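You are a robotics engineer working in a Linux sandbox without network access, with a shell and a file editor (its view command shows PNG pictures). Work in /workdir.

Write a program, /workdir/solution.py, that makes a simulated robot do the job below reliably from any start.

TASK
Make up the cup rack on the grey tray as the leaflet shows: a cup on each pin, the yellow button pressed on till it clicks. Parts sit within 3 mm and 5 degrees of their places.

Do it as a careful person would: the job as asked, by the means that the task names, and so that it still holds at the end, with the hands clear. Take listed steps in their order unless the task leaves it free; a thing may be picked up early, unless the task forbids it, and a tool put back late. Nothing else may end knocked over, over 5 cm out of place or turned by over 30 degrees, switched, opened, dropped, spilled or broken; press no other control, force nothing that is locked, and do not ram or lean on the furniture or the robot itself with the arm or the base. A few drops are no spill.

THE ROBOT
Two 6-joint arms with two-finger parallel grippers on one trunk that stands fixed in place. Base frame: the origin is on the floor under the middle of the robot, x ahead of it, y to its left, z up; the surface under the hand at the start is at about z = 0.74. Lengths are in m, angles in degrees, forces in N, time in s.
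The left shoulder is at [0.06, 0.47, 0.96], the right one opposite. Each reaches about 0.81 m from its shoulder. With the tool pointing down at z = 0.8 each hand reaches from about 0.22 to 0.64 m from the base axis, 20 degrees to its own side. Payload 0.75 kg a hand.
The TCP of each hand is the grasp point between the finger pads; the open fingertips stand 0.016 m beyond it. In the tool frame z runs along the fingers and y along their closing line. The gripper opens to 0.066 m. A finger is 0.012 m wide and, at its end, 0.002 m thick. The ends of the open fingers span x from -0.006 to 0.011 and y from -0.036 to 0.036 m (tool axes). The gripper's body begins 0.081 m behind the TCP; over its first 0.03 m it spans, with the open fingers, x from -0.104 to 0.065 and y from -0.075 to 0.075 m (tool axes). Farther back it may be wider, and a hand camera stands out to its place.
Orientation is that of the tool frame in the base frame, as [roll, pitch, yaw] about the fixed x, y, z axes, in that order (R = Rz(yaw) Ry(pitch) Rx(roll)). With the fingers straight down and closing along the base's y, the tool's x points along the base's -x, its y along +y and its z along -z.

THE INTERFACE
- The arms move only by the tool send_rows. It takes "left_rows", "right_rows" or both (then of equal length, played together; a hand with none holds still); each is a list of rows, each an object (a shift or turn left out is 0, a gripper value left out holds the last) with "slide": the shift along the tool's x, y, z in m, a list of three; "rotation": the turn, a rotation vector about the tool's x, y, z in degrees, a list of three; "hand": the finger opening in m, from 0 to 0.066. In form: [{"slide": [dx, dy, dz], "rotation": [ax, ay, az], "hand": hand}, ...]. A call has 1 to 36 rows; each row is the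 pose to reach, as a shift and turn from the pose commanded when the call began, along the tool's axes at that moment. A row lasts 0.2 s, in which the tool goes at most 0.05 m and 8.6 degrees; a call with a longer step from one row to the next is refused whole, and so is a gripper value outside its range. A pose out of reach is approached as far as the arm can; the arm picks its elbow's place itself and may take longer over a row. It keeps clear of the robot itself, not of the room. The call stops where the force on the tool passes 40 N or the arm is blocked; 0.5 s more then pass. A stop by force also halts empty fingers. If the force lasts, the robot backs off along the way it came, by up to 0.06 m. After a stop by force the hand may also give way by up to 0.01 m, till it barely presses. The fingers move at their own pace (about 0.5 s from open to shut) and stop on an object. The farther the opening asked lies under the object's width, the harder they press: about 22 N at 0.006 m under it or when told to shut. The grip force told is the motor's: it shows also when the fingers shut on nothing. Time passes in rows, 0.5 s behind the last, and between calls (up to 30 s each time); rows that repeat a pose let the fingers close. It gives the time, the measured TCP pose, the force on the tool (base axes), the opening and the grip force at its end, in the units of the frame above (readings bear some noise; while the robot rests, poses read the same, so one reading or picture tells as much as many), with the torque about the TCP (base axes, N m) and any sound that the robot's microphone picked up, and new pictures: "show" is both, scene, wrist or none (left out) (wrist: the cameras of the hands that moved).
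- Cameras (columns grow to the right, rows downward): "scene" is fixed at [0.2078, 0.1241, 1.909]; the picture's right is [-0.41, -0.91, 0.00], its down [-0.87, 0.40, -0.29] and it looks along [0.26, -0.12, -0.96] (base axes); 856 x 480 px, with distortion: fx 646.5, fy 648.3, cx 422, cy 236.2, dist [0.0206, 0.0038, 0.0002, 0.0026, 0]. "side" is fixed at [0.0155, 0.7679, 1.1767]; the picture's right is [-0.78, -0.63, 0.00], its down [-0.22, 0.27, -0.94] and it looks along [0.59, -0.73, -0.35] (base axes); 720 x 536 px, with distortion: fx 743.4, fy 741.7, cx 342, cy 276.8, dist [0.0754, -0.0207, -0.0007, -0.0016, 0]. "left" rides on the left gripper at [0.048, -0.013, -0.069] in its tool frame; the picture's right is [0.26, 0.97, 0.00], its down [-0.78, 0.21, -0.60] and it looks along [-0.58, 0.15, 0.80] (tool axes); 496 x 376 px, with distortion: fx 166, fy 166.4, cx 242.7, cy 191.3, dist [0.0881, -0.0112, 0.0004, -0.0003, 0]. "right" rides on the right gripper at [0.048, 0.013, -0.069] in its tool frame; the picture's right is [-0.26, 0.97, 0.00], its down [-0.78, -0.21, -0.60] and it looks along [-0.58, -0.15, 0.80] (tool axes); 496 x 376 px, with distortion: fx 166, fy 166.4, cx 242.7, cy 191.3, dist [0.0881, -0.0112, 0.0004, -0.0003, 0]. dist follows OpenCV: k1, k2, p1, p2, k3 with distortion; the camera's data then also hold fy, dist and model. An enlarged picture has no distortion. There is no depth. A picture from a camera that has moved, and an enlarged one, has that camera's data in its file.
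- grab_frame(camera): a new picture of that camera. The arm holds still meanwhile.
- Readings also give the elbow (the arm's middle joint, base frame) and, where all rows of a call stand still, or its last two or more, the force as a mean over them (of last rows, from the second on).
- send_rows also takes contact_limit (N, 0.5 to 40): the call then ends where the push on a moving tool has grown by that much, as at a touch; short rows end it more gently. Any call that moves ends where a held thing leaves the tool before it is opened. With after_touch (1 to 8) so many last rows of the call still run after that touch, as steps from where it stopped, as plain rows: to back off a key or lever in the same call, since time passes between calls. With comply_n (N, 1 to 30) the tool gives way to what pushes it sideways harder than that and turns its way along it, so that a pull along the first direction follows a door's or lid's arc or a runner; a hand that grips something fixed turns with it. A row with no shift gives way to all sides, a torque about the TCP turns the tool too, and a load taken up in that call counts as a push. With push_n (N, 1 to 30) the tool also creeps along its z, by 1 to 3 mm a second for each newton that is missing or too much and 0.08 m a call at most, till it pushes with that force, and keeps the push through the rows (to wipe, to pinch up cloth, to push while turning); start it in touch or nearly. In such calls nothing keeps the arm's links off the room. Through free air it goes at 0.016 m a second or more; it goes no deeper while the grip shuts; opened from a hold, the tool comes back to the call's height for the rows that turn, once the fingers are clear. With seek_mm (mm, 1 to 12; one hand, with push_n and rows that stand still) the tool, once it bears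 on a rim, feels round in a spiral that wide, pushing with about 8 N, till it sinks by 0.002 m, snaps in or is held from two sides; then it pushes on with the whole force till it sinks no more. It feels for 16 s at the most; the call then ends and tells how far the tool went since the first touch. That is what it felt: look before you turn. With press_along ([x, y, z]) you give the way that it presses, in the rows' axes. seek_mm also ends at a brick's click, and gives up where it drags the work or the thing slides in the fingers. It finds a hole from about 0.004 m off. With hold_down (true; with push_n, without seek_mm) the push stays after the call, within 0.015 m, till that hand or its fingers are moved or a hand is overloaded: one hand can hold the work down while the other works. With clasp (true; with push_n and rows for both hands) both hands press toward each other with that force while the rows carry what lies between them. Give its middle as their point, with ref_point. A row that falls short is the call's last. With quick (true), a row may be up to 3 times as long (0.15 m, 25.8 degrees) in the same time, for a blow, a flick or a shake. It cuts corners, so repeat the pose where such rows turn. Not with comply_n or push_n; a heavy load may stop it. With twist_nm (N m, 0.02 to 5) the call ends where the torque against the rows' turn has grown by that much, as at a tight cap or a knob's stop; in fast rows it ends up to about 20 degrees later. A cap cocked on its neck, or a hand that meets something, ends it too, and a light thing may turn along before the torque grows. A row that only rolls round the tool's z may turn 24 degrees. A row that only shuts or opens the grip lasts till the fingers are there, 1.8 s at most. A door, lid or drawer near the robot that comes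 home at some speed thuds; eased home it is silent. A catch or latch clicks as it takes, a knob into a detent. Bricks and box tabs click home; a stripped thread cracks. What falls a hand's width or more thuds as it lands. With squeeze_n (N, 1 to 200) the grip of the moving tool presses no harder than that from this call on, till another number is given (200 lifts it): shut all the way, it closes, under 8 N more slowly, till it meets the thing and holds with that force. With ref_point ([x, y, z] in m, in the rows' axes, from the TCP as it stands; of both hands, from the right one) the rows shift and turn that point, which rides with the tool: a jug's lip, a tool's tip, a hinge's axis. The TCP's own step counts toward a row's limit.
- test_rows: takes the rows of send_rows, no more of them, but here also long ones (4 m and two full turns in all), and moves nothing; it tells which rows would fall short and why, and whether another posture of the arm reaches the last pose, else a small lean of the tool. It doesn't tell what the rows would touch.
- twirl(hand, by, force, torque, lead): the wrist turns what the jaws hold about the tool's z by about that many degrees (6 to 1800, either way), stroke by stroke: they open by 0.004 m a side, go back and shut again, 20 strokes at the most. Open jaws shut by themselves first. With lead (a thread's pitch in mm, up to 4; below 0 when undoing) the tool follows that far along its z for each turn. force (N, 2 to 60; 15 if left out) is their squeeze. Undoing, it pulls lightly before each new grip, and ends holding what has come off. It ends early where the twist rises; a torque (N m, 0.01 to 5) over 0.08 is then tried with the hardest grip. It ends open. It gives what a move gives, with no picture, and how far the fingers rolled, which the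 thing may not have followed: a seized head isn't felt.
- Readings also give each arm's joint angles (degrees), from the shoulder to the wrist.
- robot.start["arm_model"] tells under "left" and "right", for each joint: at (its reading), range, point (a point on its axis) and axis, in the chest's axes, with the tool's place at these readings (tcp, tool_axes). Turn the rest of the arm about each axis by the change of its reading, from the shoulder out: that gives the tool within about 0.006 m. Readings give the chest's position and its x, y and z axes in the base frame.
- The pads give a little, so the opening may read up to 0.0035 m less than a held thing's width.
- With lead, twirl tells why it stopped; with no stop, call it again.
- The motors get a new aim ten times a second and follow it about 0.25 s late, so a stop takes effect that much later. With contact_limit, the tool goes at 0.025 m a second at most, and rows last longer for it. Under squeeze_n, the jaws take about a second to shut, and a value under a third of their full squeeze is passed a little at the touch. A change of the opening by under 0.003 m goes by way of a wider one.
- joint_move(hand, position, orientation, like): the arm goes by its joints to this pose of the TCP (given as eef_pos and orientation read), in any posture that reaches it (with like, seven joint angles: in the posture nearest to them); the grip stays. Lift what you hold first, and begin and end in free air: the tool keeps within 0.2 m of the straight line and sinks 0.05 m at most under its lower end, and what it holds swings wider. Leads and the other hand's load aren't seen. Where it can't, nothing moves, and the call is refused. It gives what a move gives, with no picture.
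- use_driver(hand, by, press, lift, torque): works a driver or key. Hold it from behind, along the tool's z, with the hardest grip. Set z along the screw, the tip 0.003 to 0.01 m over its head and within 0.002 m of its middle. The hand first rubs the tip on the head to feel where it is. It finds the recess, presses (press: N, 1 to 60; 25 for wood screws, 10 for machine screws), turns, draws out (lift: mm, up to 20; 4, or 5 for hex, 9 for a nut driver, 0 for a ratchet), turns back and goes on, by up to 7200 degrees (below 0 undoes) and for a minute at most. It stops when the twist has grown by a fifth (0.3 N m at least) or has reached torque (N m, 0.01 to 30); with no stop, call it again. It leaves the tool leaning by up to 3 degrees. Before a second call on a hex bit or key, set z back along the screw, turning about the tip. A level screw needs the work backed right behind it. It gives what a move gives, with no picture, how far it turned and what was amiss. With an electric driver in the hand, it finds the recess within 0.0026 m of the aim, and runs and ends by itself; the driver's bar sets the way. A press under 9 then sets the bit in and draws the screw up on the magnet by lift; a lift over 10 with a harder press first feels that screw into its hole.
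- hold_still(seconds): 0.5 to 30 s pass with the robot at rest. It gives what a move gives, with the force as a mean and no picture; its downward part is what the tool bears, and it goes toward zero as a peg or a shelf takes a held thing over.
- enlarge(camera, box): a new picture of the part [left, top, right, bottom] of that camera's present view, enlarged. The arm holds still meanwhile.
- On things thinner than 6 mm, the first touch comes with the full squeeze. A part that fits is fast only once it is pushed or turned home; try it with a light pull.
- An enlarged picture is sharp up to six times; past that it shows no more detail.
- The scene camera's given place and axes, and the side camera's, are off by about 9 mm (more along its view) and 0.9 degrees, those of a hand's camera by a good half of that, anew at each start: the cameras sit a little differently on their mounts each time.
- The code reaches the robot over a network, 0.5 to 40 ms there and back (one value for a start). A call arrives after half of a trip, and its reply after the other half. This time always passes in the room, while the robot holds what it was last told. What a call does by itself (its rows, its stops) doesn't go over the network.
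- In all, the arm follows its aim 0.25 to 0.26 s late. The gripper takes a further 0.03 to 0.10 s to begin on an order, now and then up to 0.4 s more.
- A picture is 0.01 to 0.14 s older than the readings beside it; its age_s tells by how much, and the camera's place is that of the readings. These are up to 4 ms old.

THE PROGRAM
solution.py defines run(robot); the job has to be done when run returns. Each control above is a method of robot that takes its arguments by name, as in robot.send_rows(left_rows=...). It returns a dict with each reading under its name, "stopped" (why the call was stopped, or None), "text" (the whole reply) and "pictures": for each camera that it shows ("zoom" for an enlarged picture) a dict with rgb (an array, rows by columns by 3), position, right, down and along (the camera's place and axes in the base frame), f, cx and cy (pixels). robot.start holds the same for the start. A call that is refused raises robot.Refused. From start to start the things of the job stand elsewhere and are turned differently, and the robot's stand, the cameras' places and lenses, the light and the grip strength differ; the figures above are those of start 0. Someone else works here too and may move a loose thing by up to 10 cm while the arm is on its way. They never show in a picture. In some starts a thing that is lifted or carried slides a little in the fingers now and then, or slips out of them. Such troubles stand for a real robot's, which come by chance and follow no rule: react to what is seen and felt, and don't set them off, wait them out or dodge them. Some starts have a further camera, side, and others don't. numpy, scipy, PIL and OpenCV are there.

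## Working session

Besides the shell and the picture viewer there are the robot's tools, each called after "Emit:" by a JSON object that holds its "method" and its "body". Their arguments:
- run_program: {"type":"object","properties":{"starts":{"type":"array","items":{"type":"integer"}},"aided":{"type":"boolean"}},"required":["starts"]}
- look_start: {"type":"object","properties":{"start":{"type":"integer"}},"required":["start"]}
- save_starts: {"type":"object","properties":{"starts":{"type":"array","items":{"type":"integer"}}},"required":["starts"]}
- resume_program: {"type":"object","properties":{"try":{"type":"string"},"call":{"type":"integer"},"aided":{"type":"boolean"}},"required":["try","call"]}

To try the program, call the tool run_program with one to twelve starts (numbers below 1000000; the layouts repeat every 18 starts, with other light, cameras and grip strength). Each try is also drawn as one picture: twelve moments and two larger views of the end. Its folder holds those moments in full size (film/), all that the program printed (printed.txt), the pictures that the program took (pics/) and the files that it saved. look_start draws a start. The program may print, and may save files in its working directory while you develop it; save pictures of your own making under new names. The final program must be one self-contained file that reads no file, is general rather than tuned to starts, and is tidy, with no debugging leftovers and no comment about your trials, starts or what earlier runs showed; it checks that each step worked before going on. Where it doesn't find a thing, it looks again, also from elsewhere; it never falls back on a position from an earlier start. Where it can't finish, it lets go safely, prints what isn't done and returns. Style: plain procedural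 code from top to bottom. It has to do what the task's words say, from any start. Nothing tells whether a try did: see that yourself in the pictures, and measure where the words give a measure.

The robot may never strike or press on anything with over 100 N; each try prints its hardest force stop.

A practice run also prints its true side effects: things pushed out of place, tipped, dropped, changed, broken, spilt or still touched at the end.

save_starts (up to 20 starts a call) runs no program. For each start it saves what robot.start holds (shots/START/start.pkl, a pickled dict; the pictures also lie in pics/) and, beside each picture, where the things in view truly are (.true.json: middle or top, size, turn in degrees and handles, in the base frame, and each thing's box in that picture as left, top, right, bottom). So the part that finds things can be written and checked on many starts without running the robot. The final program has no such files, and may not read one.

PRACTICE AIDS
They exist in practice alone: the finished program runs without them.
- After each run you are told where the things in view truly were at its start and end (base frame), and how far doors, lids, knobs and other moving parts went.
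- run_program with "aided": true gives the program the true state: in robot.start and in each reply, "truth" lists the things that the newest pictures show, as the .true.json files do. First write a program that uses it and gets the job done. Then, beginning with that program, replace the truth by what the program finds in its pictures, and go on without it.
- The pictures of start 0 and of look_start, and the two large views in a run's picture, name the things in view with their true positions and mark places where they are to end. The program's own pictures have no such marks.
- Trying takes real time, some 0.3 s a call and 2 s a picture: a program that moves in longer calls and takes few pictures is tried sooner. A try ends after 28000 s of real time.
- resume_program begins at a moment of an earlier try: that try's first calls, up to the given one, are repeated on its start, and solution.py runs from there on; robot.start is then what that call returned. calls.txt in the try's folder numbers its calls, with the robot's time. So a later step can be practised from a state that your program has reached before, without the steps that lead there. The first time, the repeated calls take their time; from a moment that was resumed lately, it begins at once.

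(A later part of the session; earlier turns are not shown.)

Emit:
{"method": "run_program", "body": {"starts": [109,110,111,115,118,119,120,121,123,124,125,126]}}

```text
start 109: the program ran to its end; ended at 741 s after 520 calls; force stops 0; side effects: none; picture: runs/027_start109/film.png
truly, at the start (base frame, m): rack bar middle [0.628, -0.213, 0.749], turned -96.0 degrees; mandrel pin middle [0.4, -0.465, 0.824], turned -64.0 degrees; trimmed cup middle [0.573, 0.107, 0.784], turned 28.0 degrees; mandrel pin middle [0.453, -0.438, 0.824], turned -64.0 degrees; trimmed cup middle [0.299, -0.189, 0.784], turned 160.0 degrees; mandrel pin middle [0.507, -0.411, 0.824], turned -64.0 degrees; trimmed cup middle [0.289, 0.182, 0.784], turned -46.0 degrees; mandrel pin middle [0.453, -0.505, 0.824], turned -64.0 degrees; trimmed cup middle [0.463, 0.203, 0.784], turned -133.0 degrees; mandrel pin middle [0.507, -0.478, 0.824], turned -64.0 degrees; trimmed cup middle [0.656, 0.112, 0.784], turned -98.0 degrees; lot button middle [0.332, -0.333, 0.748], turned 128.0 degrees; pin block middle [0.467, -0.465, 0.755], turned -64.0 degrees; grey set-up tray middle [0.488, -0.14, 0.761], turned -90.0 degrees; core plate middle [0.443, -0.73, 0.749], turned -90.0 degrees; stripper plate middle [0.538, -0.73, 0.745], turned -90.0 degrees
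truly, at the end (base frame, m): rack bar middle [0.488, -0.14, 0.769], turned -90.0 degrees; mandrel pin middle [0.488, -0.279, 0.832], turned -41.0 degrees; trimmed cup middle [0.487, -0.068, 0.863], turned 22.0 degrees; mandrel pin middle [0.488, -0.21, 0.832], turned -55.0 degrees; trimmed cup middle [0.488, -0.278, 0.863], turned 167.0 degrees; mandrel pin middle [0.488, 0.0, 0.832], turned -5.0 degrees; trimmed cup middle [0.489, -0.21, 0.863], turned -44.0 degrees; mandrel pin middle [0.488, -0.14, 0.832], turned -52.0 degrees; trimmed cup middle [0.487, -0.141, 0.863], turned -136.0 degrees; mandrel pin middle [0.488, -0.07, 0.832], turned -49.0 degrees; trimmed cup middle [0.488, -0.001, 0.863], turned -115.0 degrees; lot button middle [0.442, -0.035, 0.766], turned 117.0 degrees; brown mailer right front ear middle [0.376, 0.775, 0.741], turned to -0.0 degrees (shut 90.0, open 0.0); brown mailer front wall middle [0.375, 0.89, 0.741], turned to 0.0 degrees (shut 90.0, open 0.0)
truly, parts that move: brown mailer right front ear turns from 90 (shut) to 0 (open) degrees: -0 at the start, -0 to -0 on the way, -0 at the end; brown mailer front wall turns from 90 (shut) to 0 (open) degrees: 0 at the start, 0 to 0 on the way, 0 at the end; brown mailer right inner wall turns from 90 (shut) to 0 (open) degrees: 0 at the start, 0 to 0 on the way, 0 at the end; brown mailer right wall top turns from 90 (shut) to 0 (open) degrees: 0 at the start, 0 to 0 on the way, 0 at the end; brown mailer right outer wall turns from 90 (shut) to 0 (open) degrees: -0 at the start, -0 to -0 on the way, -0 at the end

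start 110: the program ran to its end; ended at 718 s after 489 calls; force stops 0; side effects: none; picture: runs/027_start110/film.png
truly, at the start (base frame, m): rack bar middle [0.64, 0.188, 0.749], turned -94.0 degrees; mandrel pin middle [0.426, -0.056, 0.824], turned -94.0 degrees; trimmed cup middle [0.356, 0.218, 0.784], turned 173.0 degrees; mandrel pin middle [0.486, -0.061, 0.824], turned -94.0 degrees; trimmed cup middle [0.531, 0.438, 0.784], turned -11.0 degrees; mandrel pin middle [0.546, -0.065, 0.824], turned -94.0 degrees; trimmed cup middle [0.282, 0.27, 0.784], turned 5.0 degrees; mandrel pin middle [0.451, -0.119, 0.824], turned -94.0 degrees; trimmed cup middle [0.666, 0.514, 0.784], turned 77.0 degrees; mandrel pin middle [0.511, -0.123, 0.824], turned -94.0 degrees; trimmed cup middle [0.643, 0.647, 0.784], turned 84.0 degrees; lot button middle [0.391, 0.149, 0.748], turned -71.0 degrees; grey set-up tray middle [0.488, 0.21, 0.761], turned -90.0 degrees; mould base middle [0.488, -0.63, 0.805], turned -90.0 degrees; riser block middle [0.448, -0.805, 0.762], turned -90.0 degrees; ejector plate middle [0.613, -0.63, 0.775], turned -90.0 degrees
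truly, at the end (base frame, m): rack bar middle [0.488, 0.209, 0.769], turned -90.0 degrees; mandrel pin middle [0.488, 0.35, 0.832], turned -52.0 degrees; trimmed cup middle [0.487, 0.211, 0.863], turned 137.0 degrees; mandrel pin middle [0.488, 0.28, 0.832], turned -33.0 degrees; trimmed cup middle [0.487, 0.07, 0.863], turned -37.0 degrees; mandrel pin middle [0.488, 0.14, 0.832], turned -40.0 degrees; trimmed cup middle [0.488, 0.141, 0.863], turned -11.0 degrees; mandrel pin middle [0.488, 0.21, 0.832], turned -35.0 degrees; trimmed cup middle [0.487, 0.28, 0.863], turned -9.0 degrees; mandrel pin middle [0.488, 0.069, 0.832], turned -57.0 degrees; trimmed cup middle [0.487, 0.349, 0.863], turned 52.0 degrees; lot button middle [0.442, 0.315, 0.766], turned -49.0 degrees; riser block middle [0.448, -0.805, 0.762], turned -90.0 degrees
truly, parts that move: brown mailer right inner wall turns from 90 (shut) to 0 (open) degrees: 0 at the start, 0 to 0 on the way, 0 at the end

start 111: the program ran to its end; ended at 1404 s after 725 calls; force stops 0; side effects: none; picture: runs/027_start111/film.png
truly, at the start (base frame, m): rack bar middle [0.657, -0.104, 0.749], turned -91.0 degrees; mandrel pin middle [0.461, -0.327, 0.824], turned -99.0 degrees; trimmed cup middle [0.454, 0.318, 0.784], turned 88.0 degrees; mandrel pin middle [0.52, -0.337, 0.824], turned -99.0 degrees; trimmed cup middle [0.242, 0.151, 0.784], turned -106.0 degrees; mandrel pin middle [0.579, -0.346, 0.824], turned -99.0 degrees; trimmed cup middle [0.695, 0.211, 0.784], turned -166.0 degrees; mandrel pin middle [0.481, -0.391, 0.824], turned -99.0 degrees; trimmed cup middle [0.585, 0.185, 0.784], turned 179.0 degrees; mandrel pin middle [0.54, -0.401, 0.824], turned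 -99.0 degrees; trimmed cup middle [0.654, 0.114, 0.784], turned 83.0 degrees; lot button middle [0.441, -0.471, 0.748], turned -52.0 degrees; grey set-up tray middle [0.488, -0.09, 0.761], turned -90.0 degrees; pin block middle [0.515, -0.366, 0.755], turned -99.0 degrees; core plate middle [0.443, -0.68, 0.749], turned -90.0 degrees; stripper plate middle [0.538, -0.68, 0.745], turned -90.0 degrees
truly, at the end (base frame, m): rack bar middle [0.484, -0.094, 0.769], turned -89.0 degrees; mandrel pin middle [0.576, -0.169, 0.759], turned 89.0 degrees; trimmed cup middle [0.454, 0.318, 0.784], turned 88.0 degrees; mandrel pin middle [0.485, -0.164, 0.832], turned -74.0 degrees; trimmed cup middle [0.242, 0.153, 0.784], turned -103.0 degrees; mandrel pin middle [0.484, -0.094, 0.832], turned -114.0 degrees; trimmed cup middle [0.695, 0.211, 0.784], turned -166.0 degrees; mandrel pin middle [0.486, -0.234, 0.832], turned 105.0 degrees; trimmed cup middle [0.585, 0.185, 0.784], turned 179.0 degrees; mandrel pin middle [0.568, 0.034, 0.768], turned -96.0 degrees; trimmed cup middle [0.654, 0.114, 0.784], turned 83.0 degrees; lot button middle [0.437, 0.011, 0.766], turned -35.0 degrees; brown mailer right front ear middle [0.376, 0.825, 0.741], turned to -0.0 degrees (shut 90.0, open 0.0); brown mailer front wall middle [0.375, 0.94, 0.741], turned to 0.0 degrees (shut 90.0, open 0.0)
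truly, parts that move: brown mailer right front ear turns from 90 (shut) to 0 (open) degrees: -0 at the start, -0 to -0 on the way, -0 at the end; brown mailer front wall turns from 90 (shut) to 0 (open) degrees: 0 at the start, 0 to 0 on the way, 0 at the end; brown mailer right inner wall turns from 90 (shut) to 0 (open) degrees: 0 at the start, 0 to 0 on the way, 0 at the end; brown mailer right wall top turns from 90 (shut) to 0 (open) degrees: 0 at the start, 0 to 0 on the way, 0 at the end
Not done: 2 x pin not in place.
Not done: 5 x cup not in place.

start 115: the program ran to its end; ended at 808 s after 537 calls; force stops 0; side effects: none; picture: runs/027_start115/film.png
truly, at the start (base frame, m): rack bar middle [0.618, -0.09, 0.749], turned -99.0 degrees; mandrel pin middle [0.562, -0.358, 0.824], turned -115.0 degrees; trimmed cup middle [0.34, 0.117, 0.784], turned -83.0 degrees; mandrel pin middle [0.617, -0.383, 0.824], turned -115.0 degrees; trimmed cup middle [0.727, 0.196, 0.784], turned 28.0 degrees; mandrel pin middle [0.671, -0.408, 0.824], turned -115.0 degrees; trimmed cup middle [0.483, 0.377, 0.784], turned 66.0 degrees; mandrel pin middle [0.565, -0.425, 0.824], turned -115.0 degrees; trimmed cup middle [0.482, 0.273, 0.784], turned 19.0 degrees; mandrel pin middle [0.619, -0.45, 0.824], turned -115.0 degrees; trimmed cup middle [0.601, 0.198, 0.784], turned -78.0 degrees; lot button middle [0.345, -0.227, 0.748], turned 71.0 degrees; pin block middle [0.604, -0.41, 0.755], turned -115.0 degrees; grey set-up tray middle [0.488, -0.09, 0.761], turned -90.0 degrees; core plate middle [0.443, -0.68, 0.749], turned -90.0 degrees
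truly, at the end (base frame, m): rack bar middle [0.488, -0.091, 0.769], turned -90.0 degrees; mandrel pin middle [0.488, -0.161, 0.832], turned -123.0 degrees; trimmed cup middle [0.487, -0.23, 0.863], turned -118.0 degrees; mandrel pin middle [0.488, 0.049, 0.832], turned -74.0 degrees; trimmed cup middle [0.486, -0.021, 0.863], turned 48.0 degrees; mandrel pin middle [0.488, -0.021, 0.832], turned -57.0 degrees; trimmed cup middle [0.489, 0.05, 0.863], turned 37.0 degrees; mandrel pin middle [0.488, -0.23, 0.832], turned -101.0 degrees; trimmed cup middle [0.486, -0.091, 0.863], turned -89.0 degrees; mandrel pin middle [0.488, -0.091, 0.832], turned -109.0 degrees; trimmed cup middle [0.487, -0.162, 0.863], turned -87.0 degrees; lot button middle [0.442, 0.015, 0.766], turned 140.0 degrees; brown mailer right front ear middle [0.376, 0.825, 0.741], turned to -0.0 degrees (shut 90.0, open 0.0)
truly, parts that move: brown mailer right front ear turns from 90 (shut) to 0 (open) degrees: -0 at the start, -0 to -0 on the way, -0 at the end; brown mailer front wall turns from 90 (shut) to 0 (open) degrees: 0 at the start, 0 to 0 on the way, 0 at the end; brown mailer right inner wall turns from 90 (shut) to 0 (open) degrees: 0 at the start, 0 to 0 on the way, 0 at the end; brown mailer right wall top turns from 90 (shut) to 0 (open) degrees: 0 at the start, 0 to 0 on the way, 0 at the end

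start 118: the program ran to its end; ended at 866 s after 610 calls; force stops 0; side effects: none; picture: runs/027_start118/film.png
truly, at the start (base frame, m): rack bar middle [0.633, -0.147, 0.749], turned -98.0 degrees; mandrel pin middle [0.407, -0.338, 0.824], turned -102.0 degrees; trimmed cup middle [0.645, 0.128, 0.784], turned -64.0 degrees; mandrel pin middle [0.465, -0.35, 0.824], turned -102.0 degrees; trimmed cup middle [0.504, 0.202, 0.784], turned -124.0 degrees; mandrel pin middle [0.524, -0.362, 0.824], turned -102.0 degrees; trimmed cup middle [0.285, 0.089, 0.784], turned 161.0 degrees; mandrel pin middle [0.424, -0.403, 0.824], turned -102.0 degrees; trimmed cup middle [0.542, 0.348, 0.784], turned -120.0 degrees; mandrel pin middle [0.483, -0.415, 0.824], turned -102.0 degrees; trimmed cup middle [0.722, 0.25, 0.784], turned 77.0 degrees; lot button middle [0.391, -0.218, 0.748], turned -85.0 degrees; grey set-up tray middle [0.488, -0.09, 0.761], turned -90.0 degrees; pin block middle [0.459, -0.38, 0.755], turned -102.0 degrees
truly, at the end (base frame, m): rack bar middle [0.488, -0.089, 0.769], turned -90.0 degrees; mandrel pin middle [0.488, -0.159, 0.832], turned -67.0 degrees; trimmed cup middle [0.487, -0.018, 0.863], turned -103.0 degrees; mandrel pin middle [0.488, -0.089, 0.832], turned -58.0 degrees; trimmed cup middle [0.487, -0.159, 0.863], turned -130.0 degrees; mandrel pin middle [0.488, -0.019, 0.832], turned -51.0 degrees; trimmed cup middle [0.486, -0.23, 0.863], turned 125.0 degrees; mandrel pin middle [0.488, -0.229, 0.832], turned -112.0 degrees; trimmed cup middle [0.487, 0.05, 0.863], turned -151.0 degrees; mandrel pin middle [0.488, 0.051, 0.832], turned -116.0 degrees; trimmed cup middle [0.488, -0.089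, 0.863], turned 34.0 degrees; lot button middle [0.442, 0.015, 0.766], turned -57.0 degrees; brown mailer right front ear middle [0.376, 0.825, 0.741], turned to -0.0 degrees (shut 90.0, open 0.0)
truly, parts that move: brown mailer right front ear turns from 90 (shut) to 0 (open) degrees: -0 at the start, -0 to -0 on the way, -0 at the end; brown mailer front wall turns from 90 (shut) to 0 (open) degrees: 0 at the start, 0 to 0 on the way, 0 at the end; brown mailer right wall top turns from 90 (shut) to 0 (open) degrees: 0 at the start, 0 to 0 on the way, 0 at the end; brown mailer right inner wall turns from 90 (shut) to 0 (open) degrees: 0 at the start, 0 to 0 on the way, 0 at the end

start 119: the program ran to its end; ended at 1785 s after 897 calls; force stops 0; side effects: none; picture: runs/027_start119/film.png
truly, at the start (base frame, m): rack bar middle [0.648, -0.087, 0.749], turned -87.0 degrees; mandrel pin middle [0.442, -0.349, 0.824], turned -76.0 degrees; trimmed cup middle [0.41, 0.164, 0.784], turned 54.0 degrees; mandrel pin middle [0.501, -0.334, 0.824], turned -76.0 degrees; trimmed cup middle [0.31, 0.147, 0.784], turned -103.0 degrees; mandrel pin middle [0.559, -0.32, 0.824], turned -76.0 degrees; trimmed cup middle [0.483, 0.284, 0.784], turned -164.0 degrees; mandrel pin middle [0.486, -0.4, 0.824], turned -76.0 degrees; trimmed cup middle [0.409, 0.257, 0.784], turned 8.0 degrees; mandrel pin middle [0.544, -0.385, 0.824], turned -76.0 degrees; trimmed cup middle [0.584, 0.234, 0.784], turned 45.0 degrees; lot button middle [0.76, -0.389, 0.748], turned -20.0 degrees; pin block middle [0.508, -0.363, 0.755], turned -76.0 degrees; grey set-up tray middle [0.488, -0.09, 0.761], turned -90.0 degrees
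truly, at the end (base frame, m): rack bar middle [0.489, -0.094, 0.769], turned -91.0 degrees; mandrel pin middle [0.392, -0.157, 0.764], turned -100.0 degrees; trimmed cup middle [0.41, 0.164, 0.784], turned 54.0 degrees; mandrel pin middle [0.486, -0.234, 0.832], turned 154.0 degrees; trimmed cup middle [0.362, -0.149, 0.761], turned -104.0 degrees; mandrel pin middle [0.487, -0.164, 0.832], turned 146.0 degrees; trimmed cup middle [0.483, 0.284, 0.784], turned -164.0 degrees; mandrel pin middle [0.681, -0.203, 0.753], turned 0.0 degrees; trimmed cup middle [0.409, 0.257, 0.784], turned 8.0 degrees; mandrel pin middle [0.488, -0.094, 0.832], turned -164.0 degrees; trimmed cup middle [0.584, 0.234, 0.784], turned 45.0 degrees; lot button middle [0.445, 0.012, 0.766], turned -11.0 degrees; brown mailer right front ear middle [0.376, 0.825, 0.741], turned to -0.0 degrees (shut 90.0, open 0.0); brown mailer front wall middle [0.375, 0.94, 0.741], turned to 0.0 degrees (shut 90.0, open 0.0)
truly, parts that move: brown mailer right front ear turns from 90 (shut) to 0 (open) degrees: -0 at the start, -0 to -0 on the way, -0 at the end; brown mailer front wall turns from 90 (shut) to 0 (open) degrees: 0 at the start, 0 to 0 on the way, 0 at the end; brown mailer right inner wall turns from 90 (shut) to 0 (open) degrees: 0 at the start, 0 to 0 on the way, 0 at the end; brown mailer right wall top turns from 90 (shut) to 0 (open) degrees: 0 at the start, 0 to 0 on the way, 0 at the end
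Not done: 2 x pin not in place.
Not done: 5 x cup not in place.

start 120: the program ran to its end; ended at 852 s after 601 calls; force stops 0; side effects: none; picture: runs/027_start120/film.png
truly, at the start (base frame, m): rack bar middle [0.657, 0.232, 0.749], turned 86.0 degrees; mandrel pin middle [0.433, -0.223, 0.824], turned -97.0 degrees; trimmed cup middle [0.308, 0.3, 0.784], turned -116.0 degrees; mandrel pin middle [0.492, -0.23, 0.824], turned -97.0 degrees; trimmed cup middle [0.283, 0.083, 0.784], turned -147.0 degrees; mandrel pin middle [0.552, -0.237, 0.824], turned -97.0 degrees; trimmed cup middle [0.457, 0.271, 0.784], turned 179.0 degrees; mandrel pin middle [0.456, -0.286, 0.824], turned -97.0 degrees; trimmed cup middle [0.322, 0.413, 0.784], turned -29.0 degrees; mandrel pin middle [0.515, -0.293, 0.824], turned -97.0 degrees; trimmed cup middle [0.379, 0.119, 0.784], turned 78.0 degrees; lot button middle [0.464, -0.38, 0.748], turned -75.0 degrees; pin block middle [0.489, -0.26, 0.755], turned -97.0 degrees; grey set-up tray middle [0.488, 0.01, 0.761], turned -90.0 degrees; core plate middle [0.443, -0.58, 0.749], turned -90.0 degrees
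truly, at the end (base frame, m): rack bar middle [0.489, 0.009, 0.769], turned 90.0 degrees; mandrel pin middle [0.488, -0.131, 0.832], turned -91.0 degrees; trimmed cup middle [0.487, -0.06, 0.863], turned 138.0 degrees; mandrel pin middle [0.488, 0.079, 0.832], turned -46.0 degrees; trimmed cup middle [0.487, -0.131, 0.863], turned -176.0 degrees; mandrel pin middle [0.488, 0.009, 0.832], turned -53.0 degrees; trimmed cup middle [0.487, 0.079, 0.863], turned 131.0 degrees; mandrel pin middle [0.488, 0.149, 0.832], turned -66.0 degrees; trimmed cup middle [0.488, 0.01, 0.863], turned -165.0 degrees; mandrel pin middle [0.488, -0.061, 0.832], turned -56.0 degrees; trimmed cup middle [0.487, 0.15, 0.863], turned 91.0 degrees; lot button middle [0.442, 0.115, 0.766], turned 12.0 degrees
truly, parts that move: brown mailer right front ear turns from 90 (shut) to 0 (open) degrees: -0 at the start, -0 to -0 on the way, -0 at the end; brown mailer right inner wall turns from 90 (shut) to 0 (open) degrees: 0 at the start, 0 to 0 on the way, 0 at the end; brown mailer right wall top turns from 90 (shut) to 0 (open) degrees: 0 at the start, 0 to 0 on the way, 0 at the end

start 121: the program ran to its end; ended at 1168 s after 614 calls; force stops 0; side effects: none; picture: runs/027_start121/film.png
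truly, at the start (base frame, m): rack bar middle [0.645, -0.12, 0.749], turned -86.0 degrees; mandrel pin middle [0.48, -0.373, 0.824], turned -79.0 degrees; trimmed cup middle [0.471, 0.214, 0.784], turned -114.0 degrees; mandrel pin middle [0.539, -0.361, 0.824], turned -79.0 degrees; trimmed cup middle [0.378, 0.204, 0.784], turned 110.0 degrees; mandrel pin middle [0.598, -0.35, 0.824], turned -79.0 degrees; trimmed cup middle [0.347, 0.312, 0.784], turned -120.0 degrees; mandrel pin middle [0.521, -0.426, 0.824], turned -79.0 degrees; trimmed cup middle [0.562, 0.139, 0.784], turned 15.0 degrees; mandrel pin middle [0.58, -0.414, 0.824], turned -79.0 degrees; trimmed cup middle [0.624, 0.216, 0.784], turned -101.0 degrees; lot button middle [0.388, -0.313, 0.748], turned 42.0 degrees; pin block middle [0.545, -0.391, 0.755], turned -79.0 degrees; grey set-up tray middle [0.488, -0.09, 0.761], turned -90.0 degrees
truly, at the end (base frame, m): rack bar middle [0.491, -0.091, 0.769], turned -91.0 degrees; mandrel pin middle [0.489, -0.232, 0.832], turned 34.0 degrees; trimmed cup middle [0.471, 0.216, 0.784], turned -115.0 degrees; mandrel pin middle [0.492, -0.006, 0.79], turned -175.0 degrees; trimmed cup middle [0.378, 0.204, 0.784], turned 110.0 degrees; mandrel pin middle [0.491, -0.092, 0.832], turned -85.0 degrees; trimmed cup middle [0.347, 0.312, 0.784], turned -120.0 degrees; mandrel pin middle [0.49, -0.161, 0.832], turned -102.0 degrees; trimmed cup middle [0.563, 0.139, 0.784], turned 15.0 degrees; mandrel pin middle [0.493, 0.125, 0.772], turned 39.0 degrees; trimmed cup middle [0.624, 0.216, 0.784], turned -101.0 degrees; lot button middle [0.446, 0.014, 0.766], turned 106.0 degrees; brown mailer right front ear middle [0.376, 0.825, 0.741], turned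 to -0.0 degrees (shut 90.0, open 0.0); brown mailer front wall middle [0.375, 0.94, 0.741], turned to 0.0 degrees (shut 90.0, open 0.0)
truly, parts that move: brown mailer right front ear turns from 90 (shut) to 0 (open) degrees: -0 at the start, -0 to -0 on the way, -0 at the end; brown mailer front wall turns from 90 (shut) to 0 (open) degrees: 0 at the start, 0 to 0 on the way, 0 at the end; brown mailer right inner wall turns from 90 (shut) to 0 (open) degrees: 0 at the start, 0 to 0 on the way, 0 at the end; brown mailer right wall top turns from 90 (shut) to 0 (open) degrees: 0 at the start, 0 to 0 on the way, 0 at the end
Not done: 2 x pin not in place.
Not done: 5 x cup not in place.

start 123: the program ran to its end; ended at 1310 s after 741 calls; force stops 0; side effects: none; picture: runs/027_start123/film.png
truly, at the start (base frame, m): rack bar middle [0.631, -0.083, 0.749], turned -92.0 degrees; mandrel pin middle [0.43, -0.366, 0.824], turned -120.0 degrees; trimmed cup middle [0.499, 0.386, 0.784], turned -47.0 degrees; mandrel pin middle [0.482, -0.396, 0.824], turned -120.0 degrees; trimmed cup middle [0.522, 0.22, 0.784], turned -130.0 degrees; mandrel pin middle [0.534, -0.426, 0.824], turned -120.0 degrees; trimmed cup middle [0.398, 0.271, 0.784], turned -52.0 degrees; mandrel pin middle [0.426, -0.433, 0.824], turned -120.0 degrees; trimmed cup middle [0.337, -0.007, 0.784], turned 97.0 degrees; mandrel pin middle [0.478, -0.463, 0.824], turned -120.0 degrees; trimmed cup middle [0.643, 0.143, 0.784], turned -123.0 degrees; lot button middle [0.309, -0.208, 0.748], turned -170.0 degrees; grey set-up tray middle [0.488, -0.09, 0.761], turned -90.0 degrees; pin block middle [0.467, -0.422, 0.755], turned -120.0 degrees
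truly, at the end (base frame, m): rack bar middle [0.488, -0.09, 0.769], turned -90.0 degrees; mandrel pin middle [0.489, -0.161, 0.832], turned -128.0 degrees; trimmed cup middle [0.489, 0.049, 0.863], turned -80.0 degrees; mandrel pin middle [0.488, 0.049, 0.832], turned -95.0 degrees; trimmed cup middle [0.489, -0.162, 0.863], turned -137.0 degrees; mandrel pin middle [0.488, -0.02, 0.832], turned -56.0 degrees; trimmed cup middle [0.517, 0.202, 0.762], turned -135.0 degrees; mandrel pin middle [0.488, -0.23, 0.832], turned -101.0 degrees; trimmed cup middle [0.487, -0.229, 0.863], turned 64.0 degrees; mandrel pin middle [0.488, -0.09, 0.832], turned -59.0 degrees; trimmed cup middle [0.487, -0.09, 0.863], turned -161.0 degrees; lot button middle [0.442, 0.015, 0.766], turned 162.0 degrees; brown mailer right front ear middle [0.376, 0.825, 0.741], turned to -0.0 degrees (shut 90.0, open 0.0); core plate middle [0.443, -0.68, 0.749], turned -90.0 degrees; brown mailer front wall middle [0.375, 0.94, 0.741], turned to 0.0 degrees (shut 90.0, open 0.0)
truly, parts that move: brown mailer right front ear turns from 90 (shut) to 0 (open) degrees: -0 at the start, -0 to -0 on the way, -0 at the end; brown mailer front wall turns from 90 (shut) to 0 (open) degrees: 0 at the start, 0 to 0 on the way, 0 at the end; brown mailer right inner wall turns from 90 (shut) to 0 (open) degrees: 0 at the start, 0 to 0 on the way, 0 at the end; brown mailer right wall top turns from 90 (shut) to 0 (open) degrees: 0 at the start, 0 to 0 on the way, 0 at the end
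Not done: 1 x cup not in place.

start 124: the program ran to its end; ended at 1488 s after 841 calls; force stops 0; side effects: none; picture: runs/027_start124/film.png
truly, at the start (base frame, m): rack bar middle [0.614, -0.084, 0.749], turned -88.0 degrees; mandrel pin middle [0.534, -0.401, 0.824], turned -109.0 degrees; trimmed cup middle [0.284, -0.108, 0.784], turned -140.0 degrees; mandrel pin middle [0.591, -0.421, 0.824], turned -109.0 degrees; trimmed cup middle [0.354, 0.232, 0.784], turned -32.0 degrees; mandrel pin middle [0.647, -0.441, 0.824], turned -109.0 degrees; trimmed cup middle [0.582, 0.267, 0.784], turned 75.0 degrees; mandrel pin middle [0.543, -0.468, 0.824], turned -109.0 degrees; trimmed cup middle [0.497, 0.121, 0.784], turned 116.0 degrees; mandrel pin middle [0.599, -0.488, 0.824], turned -109.0 degrees; trimmed cup middle [0.373, 0.001, 0.784], turned 131.0 degrees; lot button middle [0.361, -0.268, 0.748], turned -135.0 degrees; pin block middle [0.581, -0.449, 0.755], turned -109.0 degrees; grey set-up tray middle [0.488, -0.14, 0.761], turned -90.0 degrees
truly, at the end (base frame, m): rack bar middle [0.488, -0.14, 0.769], turned -92.0 degrees; mandrel pin middle [0.485, -0.21, 0.832], turned 54.0 degrees; trimmed cup middle [0.486, -0.209, 0.863], turned 170.0 degrees; mandrel pin middle [0.487, -0.14, 0.832], turned -83.0 degrees; trimmed cup middle [0.492, 0.002, 0.863], turned 69.0 degrees; mandrel pin middle [0.492, 0.0, 0.832], turned 55.0 degrees; trimmed cup middle [0.488, -0.14, 0.863], turned 154.0 degrees; mandrel pin middle [0.48, -0.352, 0.778], turned -96.0 degrees; trimmed cup middle [0.357, -0.077, 0.761], turned 93.0 degrees; mandrel pin middle [0.388, -0.077, 0.764], turned 66.0 degrees; trimmed cup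 middle [0.476, -0.381, 0.769], turned 121.0 degrees; lot button middle [0.445, -0.035, 0.766], turned -169.0 degrees; core plate middle [0.443, -0.73, 0.749], turned -90.0 degrees
truly, parts that move: brown mailer right front ear turns from 90 (shut) to 0 (open) degrees: -0 at the start, -0 to -0 on the way, -0 at the end; brown mailer front wall turns from 90 (shut) to 0 (open) degrees: 0 at the start, 0 to 0 on the way, 0 at the end; brown mailer right outer wall turns from 90 (shut) to 0 (open) degrees: -0 at the start, -0 to -0 on the way, -0 at the end; brown mailer right inner wall turns from 90 (shut) to 0 (open) degrees: 0 at the start, 0 to 0 on the way, 0 at the end; brown mailer right wall top turns from 90 (shut) to 0 (open) degrees: 0 at the start, 0 to 0 on the way, 0 at the end
Not done: 2 x pin not in place.
Not done: 2 x cup not in place.

start 125: the program ran to its end; ended at 1818 s after 1038 calls; force stops 0; side effects: none; picture: runs/027_start125/film.png
truly, at the start (base frame, m): rack bar middle [0.695, 0.19, 0.749], turned -85.0 degrees; mandrel pin middle [0.469, -0.093, 0.824], turned -87.0 degrees; trimmed cup middle [0.639, 0.517, 0.784], turned 20.0 degrees; mandrel pin middle [0.529, -0.09, 0.824], turned -87.0 degrees; trimmed cup middle [0.521, 0.525, 0.784], turned 48.0 degrees; mandrel pin middle [0.589, -0.088, 0.824], turned -87.0 degrees; trimmed cup middle [0.373, 0.131, 0.784], turned 52.0 degrees; mandrel pin middle [0.502, -0.152, 0.824], turned -87.0 degrees; trimmed cup middle [0.278, 0.284, 0.784], turned -21.0 degrees; mandrel pin middle [0.562, -0.149, 0.824], turned -87.0 degrees; trimmed cup middle [0.641, 0.427, 0.784], turned -13.0 degrees; lot button middle [0.523, -0.278, 0.748], turned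 7.0 degrees; mould base middle [0.538, -0.68, 0.805], turned -90.0 degrees; grey set-up tray middle [0.538, 0.16, 0.761], turned -90.0 degrees; riser block middle [0.498, -0.855, 0.762], turned -90.0 degrees; core plate middle [0.493, -0.43, 0.749], turned -90.0 degrees
truly, at the end (base frame, m): rack bar middle [0.538, 0.16, 0.769], turned -90.0 degrees; mandrel pin middle [0.538, 0.299, 0.832], turned -68.0 degrees; trimmed cup middle [0.538, 0.229, 0.863], turned -70.0 degrees; mandrel pin middle [0.538, 0.229, 0.832], turned 13.0 degrees; trimmed cup middle [0.538, 0.3, 0.863], turned 24.0 degrees; mandrel pin middle [0.538, 0.02, 0.832], turned -78.0 degrees; trimmed cup middle [0.358, 0.248, 0.762], turned -66.0 degrees; mandrel pin middle [0.538, 0.16, 0.832], turned -25.0 degrees; trimmed cup middle [0.536, 0.09, 0.863], turned -12.0 degrees; mandrel pin middle [0.538, 0.09, 0.832], turned -51.0 degrees; trimmed cup middle [0.538, 0.16, 0.863], turned -86.0 degrees; lot button middle [0.492, 0.265, 0.766], turned 111.0 degrees
Not done: 1 x cup not in place.

start 126: the program ran to its end; ended at 1951 s after 1042 calls; force stops 0; side effects: none; picture: runs/027_start126/film.png
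truly, at the start (base frame, m): rack bar middle [0.618, 0.089, 0.749], turned -88.0 degrees; mandrel pin middle [0.433, -0.244, 0.824], turned -80.0 degrees; trimmed cup middle [0.619, 0.333, 0.784], turned -4.0 degrees; mandrel pin middle [0.492, -0.233, 0.824], turned -80.0 degrees; trimmed cup middle [0.392, 0.236, 0.784], turned -3.0 degrees; mandrel pin middle [0.551, -0.222, 0.824], turned -80.0 degrees; trimmed cup middle [0.505, 0.319, 0.784], turned 114.0 degrees; mandrel pin middle [0.473, -0.297, 0.824], turned -80.0 degrees; trimmed cup middle [0.401, 0.347, 0.784], turned 14.0 degrees; mandrel pin middle [0.532, -0.287, 0.824], turned -80.0 degrees; trimmed cup middle [0.57, 0.406, 0.784], turned 164.0 degrees; lot button middle [0.628, -0.202, 0.748], turned -2.0 degrees; mould base middle [0.488, -0.83, 0.805], turned -90.0 degrees; core plate middle [0.443, -0.58, 0.749], turned -90.0 degrees; grey set-up tray middle [0.488, 0.01, 0.761], turned -90.0 degrees; stripper plate middle [0.538, -0.58, 0.745], turned -90.0 degrees
truly, at the end (base frame, m): rack bar middle [0.487, 0.01, 0.769], turned -90.0 degrees; mandrel pin middle [0.487, 0.15, 0.832], turned -49.0 degrees; trimmed cup middle [0.281, -0.02, 0.762], turned -120.0 degrees; mandrel pin middle [0.487, -0.061, 0.832], turned -42.0 degrees; trimmed cup middle [0.486, -0.13, 0.863], turned -77.0 degrees; mandrel pin middle [0.487, 0.01, 0.832], turned -42.0 degrees; trimmed cup middle [0.486, -0.059, 0.863], turned 123.0 degrees; mandrel pin middle [0.487, -0.13, 0.832], turned -64.0 degrees; trimmed cup middle [0.486, 0.08, 0.863], turned -41.0 degrees; mandrel pin middle [0.487, 0.08, 0.832], turned -63.0 degrees; trimmed cup middle [0.487, 0.15, 0.863], turned 132.0 degrees; lot button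 middle [0.442, 0.115, 0.766], turned 111.0 degrees
truly, parts that move: brown mailer right front ear turns from 90 (shut) to 0 (open) degrees: -0 at the start, -0 to -0 on the way, -0 at the end; brown mailer right inner wall turns from 90 (shut) to 0 (open) degrees: 0 at the start, 0 to 0 on the way, 0 at the end; brown mailer right outer wall turns from 90 (shut) to 0 (open) degrees: -0 at the start, -0 to -0 on the way, -0 at the end
Not done: 1 x cup not in place.
```

```bash
cd /workdir; ls; ls dev src; wc -l src/*; ls runs 2>/dev/null | tail -30
```

```text
__pycache__
dev
pics
runs
shots
solution.py
src
start0
dev:
a.log
a.png
b.log
b.png
ba.py
build.py
but.log
cup.log
cups.py
dbg.py
explib.py
harness.py
mon.log
mont.py
o1.txt
o2.txt
ov.py
plot.py
prof.py
pv.py
solution_017.py
sub.py
sum.sh
sv.py
t1.py
t10.py
t11.py
t12.py
t13.py
t14.py
t15.py
t16.py
t17.py
t18.py
t19.py
t2.pkl
t2.py
t20.py
t21.py
t22.py
t23.py
t3.py
t4.py
t5.py
t6.py
t7.py
t8.py
t9.py
w0.pkl
watch.py
x1.py
x2.py
x3.py
x4.py
xlib.py
z0.pkl

src:
a_geometry.py
b_shapes.py
c_fit.py
d_arms.py
e_look.py
g_plan.py
h_handle.py
i_survey.py
j_job.py
   85 src/a_geometry.py
  165 src/b_shapes.py
  328 src/c_fit.py
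  247 src/d_arms.py
   77 src/e_look.py
  275 src/g_plan.py
  273 src/h_handle.py
  195 src/i_survey.py
  111 src/j_job.py
 1756 total
017_start26
017_start32
018_start32
019_start32
020_start32
021_start32
022_start32
023_start32
024_start32
025_start32
026_start35
026_start36
026_start40
026_start41
026_start42
026_start44
026_start45
026_start50
027_start109
027_start110
027_start111
027_start115
027_start118
027_start119
027_start120
027_start121
027_start123
027_start124
027_start125
027_start126
```

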